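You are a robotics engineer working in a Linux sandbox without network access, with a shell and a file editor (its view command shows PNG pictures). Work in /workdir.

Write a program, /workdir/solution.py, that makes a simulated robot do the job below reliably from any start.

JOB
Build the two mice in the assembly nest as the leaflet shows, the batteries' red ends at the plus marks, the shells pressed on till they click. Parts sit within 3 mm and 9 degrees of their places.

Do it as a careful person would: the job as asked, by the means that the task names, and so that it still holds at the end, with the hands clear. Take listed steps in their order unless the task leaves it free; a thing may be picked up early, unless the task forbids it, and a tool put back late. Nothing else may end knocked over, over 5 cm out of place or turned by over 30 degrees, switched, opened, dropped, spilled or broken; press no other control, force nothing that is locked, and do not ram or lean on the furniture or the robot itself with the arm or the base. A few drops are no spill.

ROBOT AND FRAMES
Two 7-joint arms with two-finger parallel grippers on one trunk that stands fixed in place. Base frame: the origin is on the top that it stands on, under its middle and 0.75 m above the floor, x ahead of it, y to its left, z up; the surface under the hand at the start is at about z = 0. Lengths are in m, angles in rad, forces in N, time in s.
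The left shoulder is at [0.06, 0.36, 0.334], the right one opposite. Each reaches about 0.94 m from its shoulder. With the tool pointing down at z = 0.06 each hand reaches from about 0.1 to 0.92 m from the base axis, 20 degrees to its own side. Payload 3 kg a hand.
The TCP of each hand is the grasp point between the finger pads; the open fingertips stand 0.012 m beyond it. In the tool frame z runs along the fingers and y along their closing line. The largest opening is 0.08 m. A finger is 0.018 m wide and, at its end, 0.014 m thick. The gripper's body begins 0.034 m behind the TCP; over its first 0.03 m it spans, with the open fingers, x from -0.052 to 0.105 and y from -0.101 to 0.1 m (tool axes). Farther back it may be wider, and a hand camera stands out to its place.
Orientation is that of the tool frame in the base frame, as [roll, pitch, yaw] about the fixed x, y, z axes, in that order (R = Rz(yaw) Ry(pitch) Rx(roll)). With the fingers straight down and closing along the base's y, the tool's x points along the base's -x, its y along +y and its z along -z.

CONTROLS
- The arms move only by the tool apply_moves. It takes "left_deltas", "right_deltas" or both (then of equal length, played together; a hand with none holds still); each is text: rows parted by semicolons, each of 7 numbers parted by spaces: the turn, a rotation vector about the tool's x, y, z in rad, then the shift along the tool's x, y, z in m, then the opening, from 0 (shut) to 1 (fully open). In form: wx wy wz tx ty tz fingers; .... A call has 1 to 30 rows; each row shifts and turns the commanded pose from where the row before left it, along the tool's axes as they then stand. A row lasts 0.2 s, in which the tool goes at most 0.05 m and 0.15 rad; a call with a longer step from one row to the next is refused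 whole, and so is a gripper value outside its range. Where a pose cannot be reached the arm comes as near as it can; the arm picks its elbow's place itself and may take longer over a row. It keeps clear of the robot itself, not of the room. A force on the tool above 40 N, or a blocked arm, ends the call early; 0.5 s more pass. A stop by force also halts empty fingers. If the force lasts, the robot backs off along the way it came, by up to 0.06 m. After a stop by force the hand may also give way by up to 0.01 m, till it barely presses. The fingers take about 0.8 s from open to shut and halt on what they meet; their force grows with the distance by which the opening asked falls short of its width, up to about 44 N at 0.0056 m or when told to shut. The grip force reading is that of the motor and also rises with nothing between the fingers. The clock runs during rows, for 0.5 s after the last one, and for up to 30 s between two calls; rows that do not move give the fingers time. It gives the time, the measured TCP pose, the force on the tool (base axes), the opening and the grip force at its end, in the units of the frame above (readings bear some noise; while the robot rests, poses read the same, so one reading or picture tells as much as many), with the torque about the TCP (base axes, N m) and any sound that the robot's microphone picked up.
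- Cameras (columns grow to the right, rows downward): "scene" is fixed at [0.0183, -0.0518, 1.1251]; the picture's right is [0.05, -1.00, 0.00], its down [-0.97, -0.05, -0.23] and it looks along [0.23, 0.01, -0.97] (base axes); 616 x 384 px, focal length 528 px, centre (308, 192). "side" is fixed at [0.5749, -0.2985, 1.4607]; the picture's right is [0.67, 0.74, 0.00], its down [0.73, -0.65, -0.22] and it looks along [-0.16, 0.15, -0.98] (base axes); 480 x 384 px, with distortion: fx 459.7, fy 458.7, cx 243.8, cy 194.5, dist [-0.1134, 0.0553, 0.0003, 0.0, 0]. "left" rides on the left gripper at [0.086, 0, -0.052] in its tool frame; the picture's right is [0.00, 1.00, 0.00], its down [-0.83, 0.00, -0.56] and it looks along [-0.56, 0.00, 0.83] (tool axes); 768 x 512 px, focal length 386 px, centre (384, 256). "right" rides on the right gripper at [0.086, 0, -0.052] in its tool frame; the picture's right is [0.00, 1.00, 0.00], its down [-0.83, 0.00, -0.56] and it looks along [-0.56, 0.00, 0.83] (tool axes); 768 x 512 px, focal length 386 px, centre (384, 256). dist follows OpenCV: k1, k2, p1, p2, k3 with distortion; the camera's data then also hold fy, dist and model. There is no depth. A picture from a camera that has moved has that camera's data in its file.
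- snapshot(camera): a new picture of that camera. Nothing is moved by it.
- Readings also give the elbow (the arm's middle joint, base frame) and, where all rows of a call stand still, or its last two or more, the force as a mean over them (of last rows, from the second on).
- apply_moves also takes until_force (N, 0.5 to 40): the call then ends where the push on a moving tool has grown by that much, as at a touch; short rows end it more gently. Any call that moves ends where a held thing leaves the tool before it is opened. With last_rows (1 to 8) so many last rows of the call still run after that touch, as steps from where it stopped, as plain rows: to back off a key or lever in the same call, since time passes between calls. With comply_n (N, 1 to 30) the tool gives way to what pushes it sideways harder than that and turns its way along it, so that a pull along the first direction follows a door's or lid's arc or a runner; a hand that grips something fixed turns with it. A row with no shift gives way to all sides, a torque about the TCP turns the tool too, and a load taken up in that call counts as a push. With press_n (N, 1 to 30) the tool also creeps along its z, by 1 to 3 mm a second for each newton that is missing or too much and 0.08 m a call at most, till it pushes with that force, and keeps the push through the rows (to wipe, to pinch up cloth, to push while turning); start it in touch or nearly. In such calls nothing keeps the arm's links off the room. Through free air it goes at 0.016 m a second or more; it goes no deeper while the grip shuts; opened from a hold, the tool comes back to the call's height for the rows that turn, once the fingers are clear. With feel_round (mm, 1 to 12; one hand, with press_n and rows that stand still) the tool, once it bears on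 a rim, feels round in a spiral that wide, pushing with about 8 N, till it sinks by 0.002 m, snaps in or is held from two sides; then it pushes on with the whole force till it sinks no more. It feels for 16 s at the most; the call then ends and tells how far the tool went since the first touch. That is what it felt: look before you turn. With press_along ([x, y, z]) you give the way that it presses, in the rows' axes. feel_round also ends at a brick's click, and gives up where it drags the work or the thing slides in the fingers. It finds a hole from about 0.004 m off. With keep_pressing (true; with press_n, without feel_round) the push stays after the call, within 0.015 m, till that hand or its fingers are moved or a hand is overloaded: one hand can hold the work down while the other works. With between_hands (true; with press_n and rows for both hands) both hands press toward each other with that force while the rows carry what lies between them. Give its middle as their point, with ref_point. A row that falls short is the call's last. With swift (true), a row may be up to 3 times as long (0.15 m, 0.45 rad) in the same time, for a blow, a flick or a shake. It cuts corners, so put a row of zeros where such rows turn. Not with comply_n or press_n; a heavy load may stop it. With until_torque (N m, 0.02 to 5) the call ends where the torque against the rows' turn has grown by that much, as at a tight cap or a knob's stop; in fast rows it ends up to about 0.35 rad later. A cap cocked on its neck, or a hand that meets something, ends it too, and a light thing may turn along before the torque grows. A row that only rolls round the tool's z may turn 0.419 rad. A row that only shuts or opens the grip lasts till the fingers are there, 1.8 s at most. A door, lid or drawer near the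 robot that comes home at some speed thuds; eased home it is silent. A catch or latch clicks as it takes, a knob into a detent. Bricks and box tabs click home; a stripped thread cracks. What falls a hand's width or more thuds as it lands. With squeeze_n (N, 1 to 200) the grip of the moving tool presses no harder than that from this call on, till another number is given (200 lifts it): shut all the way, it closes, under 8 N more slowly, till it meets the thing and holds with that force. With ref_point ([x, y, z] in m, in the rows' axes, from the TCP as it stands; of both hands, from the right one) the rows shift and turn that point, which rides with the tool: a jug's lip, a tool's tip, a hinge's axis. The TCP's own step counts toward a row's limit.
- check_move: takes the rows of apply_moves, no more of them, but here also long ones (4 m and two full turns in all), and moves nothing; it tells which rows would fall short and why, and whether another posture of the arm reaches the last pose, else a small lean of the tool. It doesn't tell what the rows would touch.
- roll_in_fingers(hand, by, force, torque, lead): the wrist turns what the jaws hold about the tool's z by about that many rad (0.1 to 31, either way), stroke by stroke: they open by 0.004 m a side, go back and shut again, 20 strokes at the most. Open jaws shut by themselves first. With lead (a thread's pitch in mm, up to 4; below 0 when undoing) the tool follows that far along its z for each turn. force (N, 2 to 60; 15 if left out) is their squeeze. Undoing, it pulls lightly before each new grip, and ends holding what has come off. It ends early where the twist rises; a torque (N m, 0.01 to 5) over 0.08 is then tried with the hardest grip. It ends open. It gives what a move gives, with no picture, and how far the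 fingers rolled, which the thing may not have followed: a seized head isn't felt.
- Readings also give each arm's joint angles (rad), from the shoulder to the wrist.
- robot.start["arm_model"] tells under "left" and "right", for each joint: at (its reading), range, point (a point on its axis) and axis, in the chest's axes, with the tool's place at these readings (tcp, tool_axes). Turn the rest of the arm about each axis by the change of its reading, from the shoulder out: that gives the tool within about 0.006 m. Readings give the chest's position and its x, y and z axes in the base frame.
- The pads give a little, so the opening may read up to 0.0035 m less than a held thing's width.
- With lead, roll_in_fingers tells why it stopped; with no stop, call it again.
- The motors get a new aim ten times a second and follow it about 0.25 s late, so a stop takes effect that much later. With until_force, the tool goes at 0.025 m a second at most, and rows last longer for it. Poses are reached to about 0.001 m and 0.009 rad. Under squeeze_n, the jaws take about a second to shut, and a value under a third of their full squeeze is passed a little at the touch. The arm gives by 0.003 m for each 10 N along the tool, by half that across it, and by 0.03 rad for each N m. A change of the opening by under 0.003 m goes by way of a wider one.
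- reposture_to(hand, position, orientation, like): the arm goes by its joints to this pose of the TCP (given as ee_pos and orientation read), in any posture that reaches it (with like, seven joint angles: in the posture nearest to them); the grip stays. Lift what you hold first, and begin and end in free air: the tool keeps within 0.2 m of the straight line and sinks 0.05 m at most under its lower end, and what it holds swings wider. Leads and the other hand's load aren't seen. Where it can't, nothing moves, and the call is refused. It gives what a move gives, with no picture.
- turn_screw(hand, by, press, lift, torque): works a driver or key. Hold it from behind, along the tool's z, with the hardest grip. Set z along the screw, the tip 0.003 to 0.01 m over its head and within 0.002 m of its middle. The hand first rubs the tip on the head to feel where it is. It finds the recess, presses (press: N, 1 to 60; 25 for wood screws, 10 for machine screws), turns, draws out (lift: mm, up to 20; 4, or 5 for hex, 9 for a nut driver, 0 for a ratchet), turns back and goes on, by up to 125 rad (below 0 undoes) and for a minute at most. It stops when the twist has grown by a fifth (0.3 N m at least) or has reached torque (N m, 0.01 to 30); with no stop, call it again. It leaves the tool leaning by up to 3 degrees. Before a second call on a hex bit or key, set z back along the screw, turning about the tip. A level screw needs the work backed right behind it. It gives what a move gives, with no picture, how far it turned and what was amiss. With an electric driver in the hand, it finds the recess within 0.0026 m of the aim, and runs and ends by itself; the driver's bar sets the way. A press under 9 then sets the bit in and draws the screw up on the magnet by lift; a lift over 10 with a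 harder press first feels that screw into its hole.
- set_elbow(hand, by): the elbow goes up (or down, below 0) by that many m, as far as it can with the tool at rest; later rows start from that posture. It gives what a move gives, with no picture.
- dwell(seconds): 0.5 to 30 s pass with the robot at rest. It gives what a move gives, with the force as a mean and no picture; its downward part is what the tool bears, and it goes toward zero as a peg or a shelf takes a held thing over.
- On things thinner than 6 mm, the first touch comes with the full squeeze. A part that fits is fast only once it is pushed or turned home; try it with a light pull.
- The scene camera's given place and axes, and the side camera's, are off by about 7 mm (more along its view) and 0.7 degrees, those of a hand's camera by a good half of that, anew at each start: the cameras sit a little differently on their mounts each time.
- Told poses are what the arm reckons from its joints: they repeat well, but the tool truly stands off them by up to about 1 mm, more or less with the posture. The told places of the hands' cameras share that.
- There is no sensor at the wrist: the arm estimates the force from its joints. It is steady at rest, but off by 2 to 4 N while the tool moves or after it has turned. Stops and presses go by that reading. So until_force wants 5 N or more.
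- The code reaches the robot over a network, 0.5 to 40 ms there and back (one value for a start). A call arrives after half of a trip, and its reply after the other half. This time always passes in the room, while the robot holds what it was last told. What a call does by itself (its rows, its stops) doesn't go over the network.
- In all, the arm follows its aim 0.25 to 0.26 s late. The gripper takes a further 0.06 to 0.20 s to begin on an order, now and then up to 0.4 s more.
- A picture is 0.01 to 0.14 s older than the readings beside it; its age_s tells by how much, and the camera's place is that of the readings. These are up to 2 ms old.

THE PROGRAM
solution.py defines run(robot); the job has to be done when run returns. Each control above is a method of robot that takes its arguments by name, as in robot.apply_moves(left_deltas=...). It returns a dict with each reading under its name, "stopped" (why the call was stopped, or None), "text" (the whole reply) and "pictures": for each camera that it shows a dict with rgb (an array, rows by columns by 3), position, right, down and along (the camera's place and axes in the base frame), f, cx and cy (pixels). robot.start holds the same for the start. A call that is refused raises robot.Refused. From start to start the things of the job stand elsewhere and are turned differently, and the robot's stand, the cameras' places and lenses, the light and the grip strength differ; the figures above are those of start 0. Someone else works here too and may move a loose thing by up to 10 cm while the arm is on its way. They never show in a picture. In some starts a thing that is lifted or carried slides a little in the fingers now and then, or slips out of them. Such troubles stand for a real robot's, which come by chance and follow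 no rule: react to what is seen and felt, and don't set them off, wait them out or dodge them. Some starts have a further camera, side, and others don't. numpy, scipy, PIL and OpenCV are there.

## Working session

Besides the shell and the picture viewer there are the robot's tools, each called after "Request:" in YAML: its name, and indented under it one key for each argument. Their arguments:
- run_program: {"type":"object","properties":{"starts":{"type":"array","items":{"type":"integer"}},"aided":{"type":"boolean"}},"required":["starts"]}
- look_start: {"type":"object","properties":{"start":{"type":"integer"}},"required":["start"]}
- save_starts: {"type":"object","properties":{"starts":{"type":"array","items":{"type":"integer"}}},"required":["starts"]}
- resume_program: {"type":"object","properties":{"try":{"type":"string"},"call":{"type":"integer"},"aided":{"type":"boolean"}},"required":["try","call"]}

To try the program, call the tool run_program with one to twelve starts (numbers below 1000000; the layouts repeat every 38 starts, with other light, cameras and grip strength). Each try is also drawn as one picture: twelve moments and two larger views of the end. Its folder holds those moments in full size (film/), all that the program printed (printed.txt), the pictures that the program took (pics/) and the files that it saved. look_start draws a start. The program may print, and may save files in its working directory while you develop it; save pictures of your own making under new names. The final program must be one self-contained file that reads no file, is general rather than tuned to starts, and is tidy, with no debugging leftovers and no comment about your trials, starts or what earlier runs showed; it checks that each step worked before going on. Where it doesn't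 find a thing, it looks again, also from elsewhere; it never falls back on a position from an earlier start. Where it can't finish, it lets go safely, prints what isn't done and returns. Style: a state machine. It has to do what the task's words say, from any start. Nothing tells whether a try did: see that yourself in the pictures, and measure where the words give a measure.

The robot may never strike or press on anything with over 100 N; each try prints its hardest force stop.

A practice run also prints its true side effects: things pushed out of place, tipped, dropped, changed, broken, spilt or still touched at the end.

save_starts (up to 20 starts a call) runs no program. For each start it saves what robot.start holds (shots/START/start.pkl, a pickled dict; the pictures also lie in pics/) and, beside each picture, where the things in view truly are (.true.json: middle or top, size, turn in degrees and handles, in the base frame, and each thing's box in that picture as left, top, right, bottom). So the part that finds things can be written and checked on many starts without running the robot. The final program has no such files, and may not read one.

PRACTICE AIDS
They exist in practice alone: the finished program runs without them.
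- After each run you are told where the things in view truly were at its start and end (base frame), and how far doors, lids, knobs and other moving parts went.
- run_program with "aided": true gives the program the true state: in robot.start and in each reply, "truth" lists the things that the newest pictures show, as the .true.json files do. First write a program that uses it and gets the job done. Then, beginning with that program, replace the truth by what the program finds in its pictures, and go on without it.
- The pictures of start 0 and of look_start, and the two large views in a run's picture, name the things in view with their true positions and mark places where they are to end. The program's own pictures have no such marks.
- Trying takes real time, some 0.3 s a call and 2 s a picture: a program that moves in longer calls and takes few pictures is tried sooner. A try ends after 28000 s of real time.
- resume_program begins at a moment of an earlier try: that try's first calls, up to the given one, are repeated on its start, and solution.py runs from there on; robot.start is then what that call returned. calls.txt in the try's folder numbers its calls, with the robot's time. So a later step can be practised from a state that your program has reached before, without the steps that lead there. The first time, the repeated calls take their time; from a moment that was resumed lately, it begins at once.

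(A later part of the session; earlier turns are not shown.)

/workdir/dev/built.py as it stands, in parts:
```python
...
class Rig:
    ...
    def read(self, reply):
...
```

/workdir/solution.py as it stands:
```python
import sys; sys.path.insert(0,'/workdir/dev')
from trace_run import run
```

```bash
cd /workdir/dev; cat build.py; sed -n 1,82p src/a_geometry.py; sed -n 95,210p src/a_geometry.py; cat src/d_arm.py src/e_space.py src/f_rig.py
```

```text
"""python build.py [dev] : writes /workdir/solution.py (plain), or the logging wrapper round dev/built.py"""
import glob,sys
HEAD='''"""Builds two mice in the assembly nest, as the leaflet shows.

Both hand cameras find the parts by fitting drawn models to their pictures. A state machine (Job) then takes the
leaflet's steps in order: it looks at a part, grips it, measures it in the fingers, lines it up, lowers it by feel
and checks that it sits. Parts that lie in the way or awkwardly are first set down on a free spot.
"""
'''
src=HEAD+'\n\n\n'.join(open(f).read().strip('\n') for f in sorted(glob.glob('/workdir/dev/src/*.py')))+'\n'
open('/workdir/dev/built.py','w').write(src)
open('/workdir/solution.py','w').write("import sys; sys.path.insert(0,'/workdir/dev')\nfrom trace_run import run\n" if sys.argv[1:] else src)
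import bisect
import copy
import functools
import itertools
from collections import Counter
from dataclasses import dataclass, replace
from enum import Enum, auto

import cv2
import numpy as np
from scipy import ndimage
from scipy.spatial import ConvexHull
from scipy.spatial.transform import Rotation

MM = 1e-3
DEG = np.pi / 180
UP = np.array([0.0, 0.0, 1.0])


# ---------------------------------------------------------------- poses (4 x 4 matrices)

def shift(x=0.0, y=0.0, z=0.0):
    pose = np.eye(4)
    pose[:3, 3] = x, y, z
    return pose


def turn(axis, degrees):
    pose = np.eye(4)
    pose[:3, :3] = Rotation.from_euler(axis, degrees, degrees=True).as_matrix()
    return pose


def pose_of(step):
    """The pose for a shift and a rotation vector (six numbers)."""
    pose = shift(*step[:3])
    pose[:3, :3] = Rotation.from_rotvec(step[3:]).as_matrix()
    return pose


def step_of(pose):
    return np.r_[pose[:3, 3], Rotation.from_matrix(pose[:3, :3]).as_rotvec()]


def inverse(pose):
    return np.linalg.inv(pose)


def apply(pose, points):
    """Points of any shape moved by one pose, or a list of points moved by each of many poses."""
    if pose.ndim == 2:
        return (points.reshape(-1, 3) @ pose[:3, :3].T + pose[:3, 3]).reshape(points.shape)
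    return points @ np.swapaxes(pose[..., :3, :3], -1, -2) + pose[..., None, :3, 3]


def about(point, motion):
    return shift(*point) @ motion @ shift(*-point)


def gap(a, b):
    """Distance and angle between two poses."""
    step = step_of(inverse(a) @ b)
    return np.linalg.norm(step[:3]), np.linalg.norm(step[3:])


def heading(pose):
    return np.arctan2(pose[1, 0], pose[0, 0]) / DEG


def lean(pose):
    return np.arccos(np.clip(pose[2, 2], -1, 1))


def dot(a, b):
    return (a * b).sum(-1)


def unit(vectors):
    return vectors / (np.linalg.norm(vectors, axis=-1, keepdims=True) + 1e-12)


# ---------------------------------------------------------------- meshes (drawn in mm)


def loft(rings, paint, capped=True):
    """A skin over rings of equal length, which run anticlockwise about the way the skin grows.

    A list of paints names one for each band; the caps take its first and its last.
    """
    rings = np.array(rings, float)
    count, size = rings.shape[:2]
    paints = [paint] * (count - 1) if isinstance(paint, str) else paint
    faces, colours = [], []
    for band in range(count - 1):
        for i in range(size):
            a, b = band * size + i, band * size + (i + 1) % size
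            faces += [(a, b, b + size), (a, b + size, a + size)]
            colours += [paints[band]] * 2
    if capped:
        last = (count - 1) * size
        for i in range(1, size - 1):
            faces += [(0, i + 1, i), (last, last + i, last + i + 1)]
            colours += [paints[0], paints[-1]]
    return [(rings.reshape(-1, 3), np.array(faces), colours)]


def level(outline, z):
    return np.c_[outline, np.full(len(outline), z)]


def oblong(x, y, length, width):
    return np.array([(-1, -1), (1, -1), (1, 1), (-1, 1)]) * (length / 2, width / 2) + (x, y)


def circle(x, y, radius, sides=16):
    angles = np.arange(sides) * 2 * np.pi / sides
    return np.c_[x + radius * np.cos(angles), y + radius * np.sin(angles)]


def prism(outline, bottom, top, paint):
    return loft([level(outline, bottom), level(outline, top)], paint)


def box(x, y, length, width, bottom, top, paint):
    return prism(oblong(x, y, length, width), bottom, top, paint)


def lathe(x, y, profile, paint, sides=16):
    """A body of revolution about an upright axis, from (radius, height) pairs."""
    return loft([level(circle(x, y, radius, sides), z) for radius, z in profile], paint)


def moved(solids, pose):
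    return [(apply(pose, points), faces, paints) for points, faces, paints in solids]


class Mesh:
    """Painted triangles (in m) and the edges between them."""

    def __init__(self, solids):
        self.drawing = solids
        starts = np.cumsum([0] + [len(points) for points, _, _ in solids])
        self.points = np.vstack([points for points, _, _ in solids]) * MM
        self.faces = np.vstack([faces + start for (_, faces, _), start in zip(solids, starts)])
        self.paint = np.array([PAINT_NAMES.index(name) for _, _, paints in solids for name in paints])
        a, b, c = self.points[self.faces.T]
        self.normals = unit(np.cross(b - a, c - a) * 1e6)
        sides = np.sort(self.faces[:, [0, 1, 1, 2, 2, 0]].reshape(-1, 2), axis=1)
        self.edges, first, which = np.unique(sides, axis=0, return_index=True, return_inverse=True)
        second = first.copy()
        second[which.ravel()] = np.arange(len(sides))
        self.flanks = one, other = np.array([first, second]) // 3
        bend = (self.normals[one] * self.normals[other]).sum(1)
        self.crease = (one == other) | (self.paint[one] != self.paint[other]) | (bend < 0.8)
        self.low, self.high = self.points.min(0), self.points.max(0)
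        self.centre = (self.low + self.high) / 2
        self.radius = np.linalg.norm(self.high - self.low) / 2
        self.solids = np.split(self.points, starts[1:-1])

    def hulls(self):
        """The planes that bound each solid."""
        return [np.unique(ConvexHull(points).equations.round(6), axis=0) for points in self.solids]

    def skin(self):
        """Points strewn all over the surface, two to the square millimetre."""
        triangles, random = self.points[self.faces], np.random.default_rng(0)
        areas = np.linalg.norm(np.cross(*np.diff(triangles, axis=1).swapaxes(0, 1)), axis=1)
        chosen = triangles[random.choice(len(areas), int(areas.sum() / MM ** 2), p=areas / areas.sum())]
        return (random.dirichlet((1, 1, 1), len(chosen))[..., None] * chosen).sum(1)

    def joined(self, other, pose):
        return Mesh(self.drawing + moved(other.drawing, shift(*pose[:3, 3] / MM) @ shift(*-pose[:3, 3]) @ pose))


@dataclass(eq=False)
class Thing:
    mesh: Mesh
    pose: np.ndarray
    kind: object = None
    score: float = 0.0      # how well the pictures last showed it

    @property
    def centre(self):
        return apply(self.pose, self.mesh.centre)

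    @property
    def points(self):
        return apply(self.pose, self.mesh.points)
# ---------------------------------------------------------------- arms

DOWN = np.diag([-1.0, 1.0, -1.0, 1.0])      # the tool pointing down, its camera toward -x
TIP = 12 * MM                               # how far the fingertips stand beyond the TCP
OPEN = 0.08
JOINT_WEIGHTS = np.array([1, 1, 1, 1, 0.7, 0.7, 0.4])
SWIVELS = np.array([0] + [side * angle for angle in (0.1, 0.25, 0.45, 0.7, 0.95, 1.2, 1.5, 1.8, 2.1, 2.4) for side in (-1, 1)])

HAND_BALLS = np.array(  # x, y, z, radius in the tool's frame
    [(0, y, z, 0.028) for y in (-0.078, -0.04, 0, 0.04, 0.078) for z in (-0.058, -0.088)]
    + [(x, y, z, radius) for x, z, radius in ((0.085, -0.066, 0.02), (-0.042, -0.0545, 0.012)) for y in (-0.01, 0.01)]
    + [(0.055, 0, -0.082, 0.016), (-0.03, 0, -0.072, 0.024)]
    + [(x, y, -0.125, 0.035) for x, y in ((0, -0.07), (0, 0.07), (0.045, -0.045), (0.045, 0.045))]
    + [(0, 0, z, 0.05) for z in (-0.135, -0.19, -0.245)])


def angle_about(axis, start, end):
    """The turn about an axis that brings one vector toward another."""
    return np.arctan2(np.cross(start, end) @ axis, dot(start, end) - (start @ axis) * (end @ axis))


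def two_turns(outer, inner, start, end, branch):
    """The turns about two square axes that bring one vector onto another (NaN if none do)."""
    along_outer, along_inner = (end @ outer)[..., None], (start @ inner)[..., None]
    rest = dot(start, start)[..., None] - along_outer ** 2 - along_inner ** 2
    rest = np.sqrt(np.where(rest > -1e-3, np.abs(rest), np.nan))
    between = along_outer * outer + along_inner * inner + branch * rest * np.cross(outer, inner)
    return angle_about(outer, between, end), angle_about(inner, start, between)


class Arm:
    """One arm's kinematics, its shape as balls, and what was last read of it."""

    def __init__(self, name, model, chest):
        self.name = name
        self.zero, self.limits = np.array(model["at"]), np.array(model["range"])
        self.anchors = apply(chest, np.array(model["point"]))
        self.axes = unit(np.array(model["axis"]) @ chest[:3, :3].T)
        self.cross = np.cross(np.eye(3), self.axes[:, None])
        tool = shift(*model["tcp"])
        tool[:3, :3] = Rotation.from_matrix(np.transpose(model["tool_axes"])).as_matrix()
        self.tool_at_zero = chest @ tool
        self.shoulder = self.anchors[0]
        self._shape()
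        self.pose = self.before = self.aim = self.joints = self.width = self.force = None
        self.opening = OPEN
        self.mount = self.tint = None       # the camera's pose on the hand, and its colour cast
        self.sighted = False                # whether the mount has been measured
        self.load = self.grip = None        # the thing held, and its pose in the tool's frame
        joints, strain = self.postures(shift(0.4, self.shoulder[1], 0.6) @ DOWN)
        self.rest = joints[strain.argmin()]  # where it waits while the other arm works

    def _shape(self):
        shoulder, _, upper, elbow, wrist = self.anchors[:5]
        fore = wrist - self.axes[4] * (self.axes[4] @ (wrist - elbow))
        balls = [(0, shoulder * (1, 1, share), radius) for share, radius in ((0.1, 0.08), (0.35, 0.065), (0.6, 0.07))]
        balls += [(1, shoulder + side * self.axes[1], 0.065) for side in (-0.062, 0, 0.062)]
        balls += [(1, shoulder + share * (upper - shoulder), 0.068) for share in (0.35, 0.6, 0.8)]
        balls += [(3, elbow + side * self.axes[3], 0.065) for side in (-0.05, 0.05)]
        balls += [(3, fore + share * (wrist - fore), 0.064) for share in (0.1, 0.35)]
        balls += [(4, fore + share * (wrist - fore) + side * self.axes[5], radius) for share, side, radius in (
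            (0.55, 0.045, 0.052), (0.78, 0.08, 0.045), (1, 0.07, 0.055), (1, 0, 0.056))]
        balls += [(6, apply(self.tool_at_zero, ball[:3]), ball[3]) for ball in HAND_BALLS]
        self.ball_links, self.ball_centres, self.radii = map(np.array, zip(*balls))

    def spin(self, joint, change):
        """The motion that a change of one joint's angle gives to the rest of the arm."""
        change, cross = change[..., None, None], self.cross[joint]
        motion = np.zeros(change.shape[:-2] + (4, 4)) + np.eye(4)
        motion[..., :3, :3] += np.sin(change) * cross + (1 - np.cos(change)) * (cross @ cross)
        motion[..., :3, 3] = self.anchors[joint] - motion[..., :3, :3] @ self.anchors[joint]
        return motion

    def links(self, joints):
        spins = (self.spin(joint, change) for joint, change in enumerate(np.moveaxis(joints - self.zero, -1, 0)))
        return np.stack(list(itertools.accumulate(spins, np.matmul)), axis=-3)

    def tool(self, joints):
        return self.links(joints)[..., 6, :, :] @ self.tool_at_zero

    def levelled(self, joints, heights, ups):
        """Joint angles near the given ones that hold the tool at these heights, with these directions of it pointing up."""
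        for _ in range(4):
            links = self.links(joints)
            tool = links[..., 6, :, :] @ self.tool_at_zero
            axes, anchors, up = ((poses[..., :3, :3] @ vectors[..., None])[..., 0]
                                 for poses, vectors in ((links, self.axes), (links, self.anchors), (tool, ups)))
            rising = np.cross(axes, tool[..., None, :3, 3] - anchors - links[..., :3, 3])[..., 2]
            slopes = np.stack([3 * rising, axes[..., 0], axes[..., 1]], axis=-2)
            errors = np.stack([3 * (heights - tool[..., 2, 3]), up[..., 1], -up[..., 0]], axis=-1)
            joints = self.within_limits(joints + (np.linalg.pinv(slopes, 0.05) @ errors[..., None])[..., 0])
        return joints

    def within_limits(self, joints):
        return np.clip(joints, self.limits[:, 0] + 0.07, self.limits[:, 1] - 0.07)

    def balls(self, joints):
        links = self.links(joints)[..., self.ball_links, :, :]
        return (links[..., :3, :3] @ self.ball_centres[..., None])[..., 0] + links[..., :3, 3]

    def wrist(self, joints):
        return apply(self.links(joints)[..., 4, :, :], self.anchors[4:5])[..., 0, :]

    def spare(self, joints):
        """How far each joint is from its nearer limit."""
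        return np.minimum(joints - self.limits[:, 0], self.limits[:, 1] - joints)

    def postures(self, poses):
        """Joint angles that reach each pose, one set for each swivel and fold of the wrist, and their strain.

        The strain is infinite where the angles don't exist or come too near a limit.
        """
        shoulder, elbow, wrist = self.anchors[[0, 3, 4]]
        whole = (poses @ inverse(self.tool_at_zero))[..., None, :, :]
        toward = (shoulder - whole[..., :3, 3])[..., None, :] @ whole[..., :3, :3] - self.anchors[6]
        roll = np.tile(SWIVELS, 2) - angle_about(self.axes[6], wrist - self.anchors[6], toward[..., 0, :])
        whole = whole @ self.spin(6, -roll)
        seen = ((shoulder - whole[..., :3, 3])[..., None, :] @ whole[..., :3, :3])[..., 0, :] - wrist
        upper, lower = shoulder - elbow, wrist - elbow
        cosine = (upper @ upper + lower @ lower - dot(seen, seen)) / 2 / np.linalg.norm(upper) / np.linalg.norm(lower)
        folded = angle_about(self.axes[3], lower, upper)
        bend = folded - np.sign(folded) * np.arccos(np.where(np.abs(cosine) < 1, cosine, np.nan))
        unbent = self.spin(3, -bend)
        unbent = unbent[..., :3, :3] @ shoulder + unbent[..., :3, 3] - wrist
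        twist, nod = two_turns(*self.axes[4:6], unit(seen), unit(unbent), np.repeat([1, -1], len(SWIVELS))[:, None])
        rest = (whole @ self.spin(5, -nod) @ self.spin(4, -twist) @ self.spin(3, -bend))[..., :3, :3]
        options, middle = [], self.limits.mean(1)
        for branch in (1, -1):
            pan, tilt = two_turns(*self.axes[:2], self.axes[2], rest @ self.axes[2], branch)
            left_over = (self.spin(1, -tilt) @ self.spin(0, -pan))[..., :3, :3] @ rest
            swing = angle_about(self.axes[2], self.axes[3], left_over @ self.axes[3])
< truncated lines 334-335 >
....pi) - np.pi + middle)
        joints = np.array(options)
        spare = self.spare(joints)
        strain = (0.25 * np.abs(joints[..., 2]) + 0.6 * np.abs(joints[..., 4]) + 0.5 * np.abs(np.tile(SWIVELS, 2))
                  + 6 * np.maximum(0.2 - spare, 0).sum(-1) + 2 * np.maximum(1.0 - joints[..., 3], 0))
        strain = np.where(spare.min(-1) > 0.06, strain, np.inf)
        return np.where((strain[0] <= strain[1])[..., None], *joints), strain.min(0)
# ---------------------------------------------------------------- free space and ways through it

BENCH_DEPTH = 0.715     # the wall stands this far ahead
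HEADROOM = 0.06         # all that lies on the bench, and the finished mice, stay below this
MARGIN = 0.025          # the room that a travelling arm keeps, where it can
SHY_OF_OTHER, SHY_OF_SELF = 0.022, 0.011    # the robot stops an arm this far from the other one, and from itself
SHY_OF_SHOULDER = 0.205                     # and may stop a wrist this far from the other shoulder

SLAB = Mesh(box(0, 0, 4000, 4000, -2000, 0, "table"))
TABLE = Thing(SLAB, shift())


def clearance(points, radii, things, margin=MARGIN):
    """The least distance of each set of balls from the things, if it is under the margin."""
    room, columns = np.full(points.shape[:-1], np.inf), points.reshape(-1, 3).T
    for thing in things:
        mesh = thing.mesh
        local = thing.pose[:3, :3].T @ columns - (thing.pose[:3, 3] @ thing.pose[:3, :3])[:, None]
        near = np.maximum(mesh.low[:, None] - local, local - mesh.high[:, None]).max(0).reshape(room.shape) - radii < margin
        if near.any():
            spots = np.vstack([local[:, near.ravel()], np.ones(near.sum())])
            room[near] = np.minimum(room[near], np.min([(planes @ spots).max(0) for planes in mesh.hulls], axis=0))
    return np.minimum((room - radii).min(-1), margin)


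def ball_gap(centres, radii, other_centres, other_radii):
    squares = (dot(centres, centres)[..., None] + dot(other_centres, other_centres)[..., None, :]
               - 2 * centres @ np.swapaxes(other_centres, -1, -2))
    return (np.sqrt(np.abs(squares)) - radii[:, None] - other_radii).min((-1, -2))


def corners(mesh):
    return np.array(list(itertools.product(*zip(mesh.low, mesh.high))))


@functools.cache
def finger_points(opening):
    mesh = fingers_mesh(opening)
    points = np.vstack([np.linspace(a, b, int(np.linalg.norm(b - a) / 0.003) + 2) for a, b in mesh.points[mesh.edges]])
    return np.unique(points[points[:, 2] > -0.036].round(4), axis=0)


def fingers_at(pose, opening):
    return apply(pose, finger_points(round(opening / MM)))


class Space:
    """The walls, the post and whatever else stands tall, and ways for an arm between them."""

    def __init__(self, arms):
        self.arms = arms
        self.side_wall = Thing(SLAB, shift(y=-0.6) @ turn("x", -90))
        self.berths = [Thing(berth_mesh(), shift(*arm.shoulder[:2])) for arm in arms]
        self.stands = [Thing(post_mesh(), shift())] + [Thing(plinth_mesh(), shift(*arm.shoulder[:2])) for arm in arms]
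        self.fixed = [Thing(SLAB, shift(x=BENCH_DEPTH) @ turn("y", -90)), self.side_wall] + self.stands
        self.tall = [Thing(Mesh(box(600, 0, 300, 3000, 0, 270, "paper")), shift())]
        self.random = np.random.default_rng(1)

    def lay_out(self, nest, leaflet):
        """The bench ends to the right of this station, and another station begins to its left."""
        y = nest.pose[1, 3]
        self.side_wall.pose[1, 3] = y - 0.68
        self.tall = [leaflet, Thing(Mesh(box(800, 500, 1000, 1000, 0, 270, "paper")), shift(y=y + 0.6))]

    def other(self, arm):
        return self.arms[arm.name == "left"]

    def admits(self, points):
        return clearance(points, 0, self.fixed + self.tall + self.berths) > 0.012

    def body_room(self, arm, joints, things, beside):
        """The room round an arm's links and hand, with the other arm at the joint angles beside."""
        other = self.other(arm)
        balls, radii, links = arm.balls(joints).astype(np.float32), arm.radii.astype(np.float32), arm.ball_links
        outer, far, root = links > 1, links > 3, links <= 1
        return np.minimum.reduce([
            clearance(balls[..., outer, :], radii[outer], self.fixed + self.tall + things),
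            clearance(balls[..., far, :], radii[far], self.berths),
            ball_gap(balls, radii, other.balls(beside).astype(np.float32), other.radii.astype(np.float32)) - SHY_OF_OTHER,
            ball_gap(balls[..., far, :], radii[far], balls[..., root, :], radii[root]) - SHY_OF_SELF])

    def travel_room(self, arm, joints, beside):
        """The room round an arm, its fingers and its load, which all keep above the things on the bench."""
        points = corners(fingers_mesh(round(arm.width / MM)))
        if arm.load:
            points = np.vstack([points, apply(arm.grip, corners(arm.load.mesh))])
        points, floor = apply(arm.tool(joints), points), [Thing(SLAB, shift(z=HEADROOM - 0.01))]
        return np.minimum.reduce([self.body_room(arm, joints, floor, beside), clearance(points, 0, floor),
                                  clearance(points, 0.01, self.fixed + self.tall + self.berths)])

    def _rate(self, arm, ways, beside):
        """The cost of ways in joint space, and by how much each falls short of the room that it should keep."""
        path = np.maximum(1 - np.abs(np.linspace(0, 3, 55)[:, None] - np.arange(4)), 0) @ ways
        room = self.travel_room(arm, path, beside)
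        gone = np.cumsum(np.linalg.norm(np.diff(path, axis=1, prepend=path[:, :1]) * JOINT_WEIGHTS, axis=-1), axis=1)
        wanted = np.minimum(room[:, :1] + 0.03 * gone, room[:, -1:] + 0.03 * (gone[:, -1:] - gone))
        short = np.maximum(np.minimum(wanted, 0.7 * MARGIN) - 0.003 - room, 0).sum(1)
        places = arm.tool(path)[..., :3, 3]
        straying = 4 * np.linalg.norm(np.diff(places, axis=1), axis=-1).sum(1) + 10 * places[..., 2].max(1)
        return gone[:, -1] + bool(arm.load) * straying + 30 * short + 100 * (short > 0), short

    def route(self, arm, goal, beside):
        """The corners of a clear way in joint space to the goal, or None. A load is carried low and level."""
        straight = np.linspace(arm.joints, goal, 4)
        ups, heights = np.hsplit(np.linspace(*arm.tool(straight[[0, 3]])[:, 2], 4)[1:3], [3])
        ways, trials, clear = straight[None], np.tile(straight, (4 * bool(arm.load), 1, 1)), 0
        for attempt in range(24):
            if arm.load:
                lifts = np.linspace(0.005, 0.03 + 0.0005 * attempt ** 2, len(trials))[:, None]
                trials[:, 1:3] = arm.levelled(trials[:, 1:3], heights[:, 0] + lifts, unit(ups))
            ways = np.concatenate([ways, trials])
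            costs, short = self._rate(arm, ways, beside)
            costs[0] -= 0.2 * (attempt == 0)
            ways, clear = ways[np.argsort(costs)[:5]], clear + (short[costs.argmin()] == 0)
            if clear > (3 if arm.load and attempt else 0):
                break
            trials = self.random.choice(ways, 40)
            trials[:, 1:3] = arm.within_limits(trials[:, 1:3] + (0.15, 0.4, 0.07, 0.7)[attempt % 4] * self.random.normal(size=(40, 2, 7)))
        if not clear:
            return None
        return straight[-1:] if np.array_equal(ways[0], straight) else ways[0, 1:]
# ---------------------------------------------------------------- the robot's controls

class Setback(Exception):
    """Something didn't go as planned."""


class Rig:
    """The robot, with its readings kept in the arms."""

    def __init__(self, robot):
        self.robot = robot
        start = robot.start
        chest = shift(*start["chest position"])
        chest[:3, :3] = np.transpose(start["chest axes"])
        self.arms = [Arm(name, start["arm_model"][name], chest) for name in ("left", "right")]
        self.space = Space(self.arms)
        self.sounds = []
        self.read(start)
        for arm in self.arms:
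            arm.aim = arm.pose
            arm.mount = inverse(arm.pose) @ camera_pose(start["pictures"][arm.name])

    def read(self, reply):
        for arm in self.arms:
            arm.before, arm.pose = arm.pose, shift(*reply[arm.name + "_ee_pos"])
            arm.pose[:3, :3] = Rotation.from_euler("xyz", reply[arm.name + "_orientation"]).as_matrix()
            arm.joints = np.array(reply[arm.name + "_joint angles"])
            arm.width, arm.force = reply[arm.name + "_width"], np.array(reply[arm.name + "_force"])
        self.stop = reply.get("stopped")
        self.sounds += [reply["heard"]] if reply.get("heard") else []
        return not self.stop

    def play(self, arm, way, **options):
        """Aim at these poses, one a row; true if nothing stopped the arm."""
        for first in range(0, len(way), 30):
            poses = [arm.aim] + way[first:first + 30]
            steps = [step_of(inverse(a) @ b) for a, b in zip(poses, poses[1:])]
            rows = [" ".join(f"{value:.7f}" for value in (*step[3:], *step[:3], arm.opening / OPEN)) for step in steps]
            if not self.read(self.robot.apply_moves(**{arm.name + "_deltas": "; ".join(rows)}, **options)):
                on_line = "on the row's line" in self.stop
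                arm.aim = nearest_on(poses, arm.pose) if on_line else arm.pose
                return False
            arm.aim = arm.pose if "press_n" in options else poses[-1]
            distance, angle = gap(arm.aim, arm.pose)
            if distance > 0.015 or angle > 5 * DEG:
                self.stop, arm.aim = "it fell short", arm.pose
                return False
        return True

    def slide(self, arm, *poses, pace=0.02, rest=2, **options):
        """Go straight through these poses, at a pace in m a row."""
        way = []
        for here, pose in zip((arm.aim, *poses), poses):
            whole = step_of(inverse(here) @ pose)
            count = int(max(np.linalg.norm(whole[:3]) / pace, np.linalg.norm(whole[3:]) / 0.12)) + 1
            way += [here @ pose_of(whole * (k + 1) / count) for k in range(count)]
        return self.play(arm, way + way[-1:] * rest, **options)

    def move(self, arm, pose, **options):
        """A straight move that nothing should stop."""
        if not self.slide(arm, pose, **options):
            raise Setback(f"the {arm.name} arm was stopped: {self.stop}")

    def jaws(self, arm, opening, squeeze=200):
        arm.opening = float(np.clip(opening, 0, OPEN))
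        if abs(arm.width - arm.opening) > 0.001:
            self.play(arm, [arm.aim] * 3, squeeze_n=squeeze)

    def open_up(self, arm):
        """Take the fingers out of the camera's view, if there is room for that."""
        if self.space.admits(fingers_at(arm.pose, OPEN)):
            self.jaws(arm, OPEN)

    def swing(self, arm, joints, pose=None):
        """Go by the joints to a posture, along a clear way and in hops too short to stray from it."""
        way = self.space.route(arm, joints, self.space.other(arm).joints)
        if way is None:
            raise Setback(f"the {arm.name} arm has no clear way")
        hops = []
        for here, corner in zip([arm.joints, *way], way):
            count = int(np.abs((corner - here) * JOINT_WEIGHTS).max() / 0.7) + 1
            hops += list(np.linspace(here, corner, count + 1)[1:])
        for hop in hops:
            aim = pose if pose is not None and hop is hops[-1] else arm.tool(hop)
            angles = Rotation.from_matrix(aim[:3, :3]).as_euler("xyz")
            try:
                arrived = self.read(self.robot.reposture_to(hand=arm.name, position=aim[:3, 3].tolist(),
                                                            orientation=angles.tolist(), like=hop.tolist()))
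                arm.aim = aim if arrived else arm.pose
            except self.robot.Refused:      # rows may go nearer to the other arm
                arrived = self.slide(arm, *arm.tool(np.linspace(arm.joints, hop, 8)[1:-1]), aim, pace=0.03)
            if not arrived:
                raise Setback(f"the {arm.name} arm was stopped: {self.stop}")
            if arm.load and arm.width < 0.002:
                raise Setback(f"the {arm.load.kind.name} has left the fingers")

    def ways_to(self, arm, poses, costs):
        """The cost, joint angles and pose of the free postures that reach any of the poses, best first."""
        joints, strain = arm.postures(np.array(poses))
        which, kind = np.nonzero(np.isfinite(strain))
        joints = joints[which, kind]
        room = self.space.travel_room(arm, joints, self.space.other(arm).rest)
        cost = (strain + np.reshape(costs, (-1, 1)))[which, kind] + 40 * (MARGIN - room) + 0.15 * np.abs(joints - arm.joints) @ JOINT_WEIGHTS
        return [(cost[k], joints[k], poses[which[k]]) for k in np.argsort(cost) if room[k] > 0.003]

    def park(self, arm):
        if np.abs(arm.joints - arm.rest).max() > 0.2:
            self.swing(arm, arm.rest)

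    def picture(self, arm):
        picture = self.robot.snapshot(camera=arm.name)["pictures"][arm.name]
        rgb = picture["rgb"].astype(np.float32)
        if arm.tint is None:
            arm.tint = unit(np.median(rgb[200:].reshape(-1, 3), axis=0)) * 3 ** 0.5
        rgb /= (arm.tint * np.median(rgb[200::4, ::4])).astype(np.float32)
        return rgb, (picture["f"], picture["cx"], picture["cy"])

    def look(self, arm):
        rgb, lens = self.picture(arm)
        if not arm.sighted:
            self.sight(arm, rgb, lens)
        return View(rgb, lens, arm.pose @ arm.mount, [(fingers_mesh(round(arm.width / MM, 1)), arm.pose)])

    @staticmethod
    def sight(arm, rgb, lens):
        """Correct the camera's place on the hand from where it sees the open fingers."""
        views, mesh, slack = [View(rgb, lens, DOWN @ arm.mount, [])], fingers_mesh(round(arm.width / MM)), (4, 4, 4, 0.4, 0.4, 0.4)
        fits = []
        for offset in sorted(itertools.product((0, -0.006, 0.006), repeat=3), key=np.linalg.norm):
            seed = DOWN @ arm.mount @ shift(*offset) @ inverse(arm.mount)
            fits.append(fit(mesh, seed, views, [], slack, (24, 8, 3), home=DOWN))
            if sum(score > 0.5 for _, score in fits) == 2:
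                break
        pose, score = fit(mesh, max(fits, key=lambda found: found[1])[0], views, [], slack, (3, 2, 2), home=DOWN)
        if score > 0.45:
            arm.mount, arm.sighted = inverse(pose) @ DOWN @ arm.mount, True


def camera_pose(picture):
    pose = shift(*picture["position"])
    pose[:3, :3] = Rotation.from_matrix(np.transpose([picture[key] for key in ("right", "down", "along")])).as_matrix()
    return pose


def nearest_on(way, pose):
    """The pose along a way that lies nearest to a given one."""
    along = [a @ pose_of(share * step_of(inverse(a) @ b)) for a, b in zip(way, way[1:]) for share in np.linspace(0, 1, 21)]
    return min(along, key=lambda other: np.linalg.norm(other[:3, 3] - pose[:3, 3]))
```

```bash
cd /workdir/dev; python build.py dev; python - <<'E'
import ast,re,collections
s=open('built.py').read(); t=ast.parse(s)
words=collections.Counter(re.findall(r'[A-Za-z_]\w*',s))
defs=[n.name for n in ast.walk(t) if isinstance(n,(ast.FunctionDef,ast.ClassDef))]+[x.id for n in t.body if isinstance(n,ast.Assign) for y in n.targets for x in ast.walk(y) if isinstance(x,ast.Name)]
used=collections.Counter([n.id for n in ast.walk(t) if isinstance(n,ast.Name) and isinstance(n.ctx,ast.Load)]+[n.attr for n in ast.walk(t) if isinstance(n,ast.Attribute) and isinstance(n.ctx,ast.Load)])
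print('unused',[d for d in defs if not used[d]])
print('attrs',{n.attr for n in ast.walk(t) if isinstance(n,ast.Attribute) and isinstance(n.ctx,ast.Store) and not used[n.attr]})
for n in t.body:
    if isinstance(n,(ast.Import,ast.ImportFrom)):
        for a in n.names:
            if not used[a.asname or a.name]: print('import',a.name)
for f in ast.walk(t):
    if isinstance(f,ast.FunctionDef):
        ld={n.id for n in ast.walk(f) if isinstance(n,ast.Name) and isinstance(n.ctx,ast.Load)}
        st={n.id for n in ast.walk(f) if isinstance(n,ast.Name) and isinstance(n.ctx,ast.Store)}|{a.arg for a in f.args.args}
        u=st-ld-{'_','self'}
        if u: print(f.name,u)
L=[len(l) for l in s.split('\n')]; print([ (k,sum(x>k for x in L)) for k in (120,130,135,140,145)])
for i,l in enumerate(s.split('\n')):
    if len(l)>140: print(i,l)
print([p for p in re.findall(r'"([a-z ]+)": \(',s) if s.count('"'+p+'"')<2])
E
grep -n "press_n\|\.force\b\|home=" built.py | cut -c1-140; grep -n -i "trial\|start [0-9]\|run [0-9]\|earlier\|debug\|TODO" built.py | cut -c1-150
```

```text
unused ['__init__', '__init__', '__init__', '__init__', '__init__', '__init__', '__init__', '__init__', '__init__', '__init__', 'survey', 'choose', 'examine', 'grasp', 'inspect', 'align', 'release', 'press', 'check', 'recover', 'finish']
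attrs set()
[(120, 118), (130, 37), (135, 13), (140, 4), (145, 0)]
524         """Which spots are in sight, the step in tone across each, and how much a reversed step should count, and the way out of the mesh."""
971         cost = (strain + np.reshape(costs, (-1, 1)))[which, kind] + 40 * (MARGIN - room) + 0.15 * np.abs(joints - arm.joints) @ JOINT_WEIGHTS
1331     (depth, colour, _, _), (behind, known, _, _) = (view.cast(grid, scene) for scene in (scene_of([thing]), scene_of(others) + view.fingers))
1806         for slant, rest in (*zip(kind.rests, kind.rests), *kind.topples, *zip(kind.falls, kind.falls), (hanging, kind.rest_at(DOWN @ held))):
['dim white', 'dim blue']
579:def fit(mesh, pose, views, others, slack, reaches=(8, 3, 2), axes=np.eye(3), home=None):
650:        self.pose = self.before = self.aim = self.joints = self.width = self.force = None
897:            arm.width, arm.force = reply[arm.name + "_width"], np.array(reply[arm.name + "_force"])
912:            arm.aim = arm.pose if "press_n" in options else poses[-1]
1000:            fits.append(fit(mesh, seed, views, [], slack, (24, 8, 3), home=DOWN))
1003:        pose, score = fit(mesh, max(fits, key=lambda found: found[1])[0], views, [], slack, (3, 2, 2), home=DOWN)
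852:        ways, trials, clear = straight[None], np.tile(straight, (4 * bool(arm.load), 1, 1)), 0
855:                lifts = np.linspace(0.005, 0.03 + 0.0005 * attempt ** 2, len(trials))[:, None]
856:                trials[:, 1:3] = arm.levelled(trials[:, 1:3], heights[:, 0] + lifts, unit(ups))
857:            ways = np.concatenate([ways, trials])
863:            trials = self.random.choice(ways, 40)
864:            trials[:, 1:3] = arm.within_limits(trials[:, 1:3] + (0.15, 0.4, 0.07, 0.7)[attempt % 4] * self.random.normal(size=(40, 2, 7)))
```

```bash
cd /workdir/dev; grep -n "heading(" built.py | head -3; for f in src/*.py; do awk -v f=$(basename $f | cut -c1-2) 'length>130{print f" "NR": "$0}' $f; done
```

```text
72:def heading(pose):
b_ 121:         return np.vstack([np.roll(circle(0, 0, 72), 2, axis=0)[:5], [(5, side), (-rear, 0.7 * side), (-rear, -0.7 * side), (5, -side)]])
c_ 32:             rivals = [0] + [k for k in map(PAINT_NAMES.index, ("black", "white", "blue")) if np.linalg.norm(tones[k] - tones[paint]) > 1.3]
c_ 46:         """For each of the BEARINGS and each pixel, how much plainer an edge close by runs across that bearing than across the others."""
c_ 166:         """Which spots are in sight, the step in tone across each, and how much a reversed step should count, and the way out of the mesh."""
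c_ 230:         points, slopes, outward, worth, offsets, strength = (np.concatenate([getattr(edges, name) for edges in found]) for name in (
e_ 118:             trials[:, 1:3] = arm.within_limits(trials[:, 1:3] + (0.15, 0.4, 0.07, 0.7)[attempt % 4] * self.random.normal(size=(40, 2, 7)))
f_ 103:         cost = (strain + np.reshape(costs, (-1, 1)))[which, kind] + 40 * (MARGIN - room) + 0.15 * np.abs(joints - arm.joints) @ JOINT_WEIGHTS
f_ 127:         views, mesh, slack = [View(rgb, lens, DOWN @ arm.mount, [])], fingers_mesh(round(arm.width / MM)), (4, 4, 4, 0.4, 0.4, 0.4)
g_ 73:     return grips + pinch(7.95, 5.5, 10, 1, yaw=90) + pinch(7.95, 9.8, 10, 1.2, yaw=90, length=14.6, tilts=TILTS, twists=both_ways(20))
g_ 90:         grips += pinch(side * 5, -3.4, 43.7, 2.5) + pinch(side * 6, -3.6, 43.7, 2.5, length=4, tilts=leaning, twists=both_ways(15))
g_ 118:     grips += pinch(end * near, 9.2, 57.3, 1.2, tilts=TILTS) + pinch(end * 13, 1.5, 57.3, 1, tilts=TILTS, twists=(-15, 15), length=8)
g_ 122:     return grips + righting(grip for grip in raising if (turn("y", end * 54) @ grip.tool)[2, 0] > 0.8 and lean(grip.tool) < 90 * DEG)
g_ 141:             grips += [Grip(tool @ twin, shift(), max(width[i, k] - 3 * MM, 6 * MM), core[:, i, k].sum(), cost) for twin in EITHER_WAY]
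g_ 148:     slants = np.array([grip.tool for grip in pinch(0, 2, 0, tilts=both_ways(12, 20, 25, 29, 33, 42, 50), rolls=both_ways(8, 16, 24))])
g_ 184:         return max(self.rests + self.falls, key=lambda rest: max(turn(*rest)[2, :3] @ (pose @ twin)[2, :3] for twin in self.twins))
g_ 192: BOARD = Kind("circuit board", board_mesh(), 2, plain=0.9, perches=True, grips=board_grips(), seat=shift(0.0192, 0, 0.0105), squeeze=25,
h_ 42:     return np.minimum(2 * means[0], 1) * sum(mean * np.float32(weight) for mean, (_, weight, _) in zip(means, pattern(mesh, rest)))
h_ 73:     """Above zero for a wheel, whose axle is yellower than its grey tyre, and below for edges that only happen to look like one."""
h_ 81:     unlike = np.hypot((tyre[1] - axle[1] - 1) / 0.5, np.linalg.norm(tyre - tone(0.85 * PAINT_COLOURS[PAINT_NAMES.index("tyre")])) / 2)
h_ 89:     (depth, colour, _, _), (behind, known, _, _) = (view.cast(grid, scene) for scene in (scene_of([thing]), scene_of(others) + view.fingers))
h_ 135:         plan = functools.cache(lambda paint, unseen, z: self._plan(paint, unseen, (*(low - border * cell), z * 2 * cell), cell, shape))
h_ 172:                     peaks.append((match.max(), middle - tile + 2 * np.array(np.unravel_index(match.argmax(), match.shape))[::-1], turned))
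h_ 177:             if (np.clip(spot, *area) == spot).all() and sum(np.linalg.norm(spot - seed[:2, 3]) < mesh.radius for seed in seeds) < 2:
h_ 209:         if self.supports and not (kind in (WHEEL, RECEIVER) and rest is FLAT) and clearance(centre[None], mesh.radius, others) < 0:
h_ 214:             if all(other.kind in (NEST, HOLDER) for other in others if lies_over(best, other) and best.centre[2] > other.pose[2, 3]):
h_ 324:                 if thing.score > thing.kind.least and wanted[thing.kind] > 0 and not any(clash(thing, other) for other in self.of(*tier)):
i_ 65:         """Those reaches that an arm can make, each with its best posture, cheapest first; a load is brought from the posture start."""
i_ 106:                 cost, gap = min((finger_cost(pose, grip.span, gap, close) + extra, gap) for gap, extra in ((0.012, 0), (0.006, 0.6)))
i_ 107:                 reaches += [Reach(arm, pose, rise_for(pose, part), cost + grip.cost + self.spoilt[arm, grip], gap, grip=grip, push=push)
i_ 141:         return next((pick for _, pick, put in sorted(options, key=lambda option: option[0]) if self._passable(pick, part, put)), None)
i_ 158:         """Ways to put down a part that is held at this pose in the fingers; each goal is a host, a pose on it and a mouse's colour."""
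i_ 171:                 reaches.append(Reach(arm, pose, rise_for(pose, goal), cost, gap, host=host, place=place, colour=colour, drop=drop))
i_ 211:         for slant, rest in (*zip(kind.rests, kind.rests), *kind.topples, *zip(kind.falls, kind.falls), (hanging, kind.rest_at(DOWN @ held))):
i_ 257:         return [other for other in sorted(others, key=lambda other: np.linalg.norm(other.centre - part.centre)) if self.fetch(other, ())]
i_ 264:         poses = np.concatenate([shift(outline[:, 0].min() - 0.012, side * breadth) @ fingertip_poses() for side in both_ways(0.2, 0.36)])
j_ 130:             if self.bench.missing()[thing.kind] and not any(coincides(thing, [other]) for other in found if other.kind is thing.kind):
j_ 437:                 self.put = self.planner.pressing(part, colour) if distance < 0.006 and angle < 9 * DEG and self.presses < 2 else None
```

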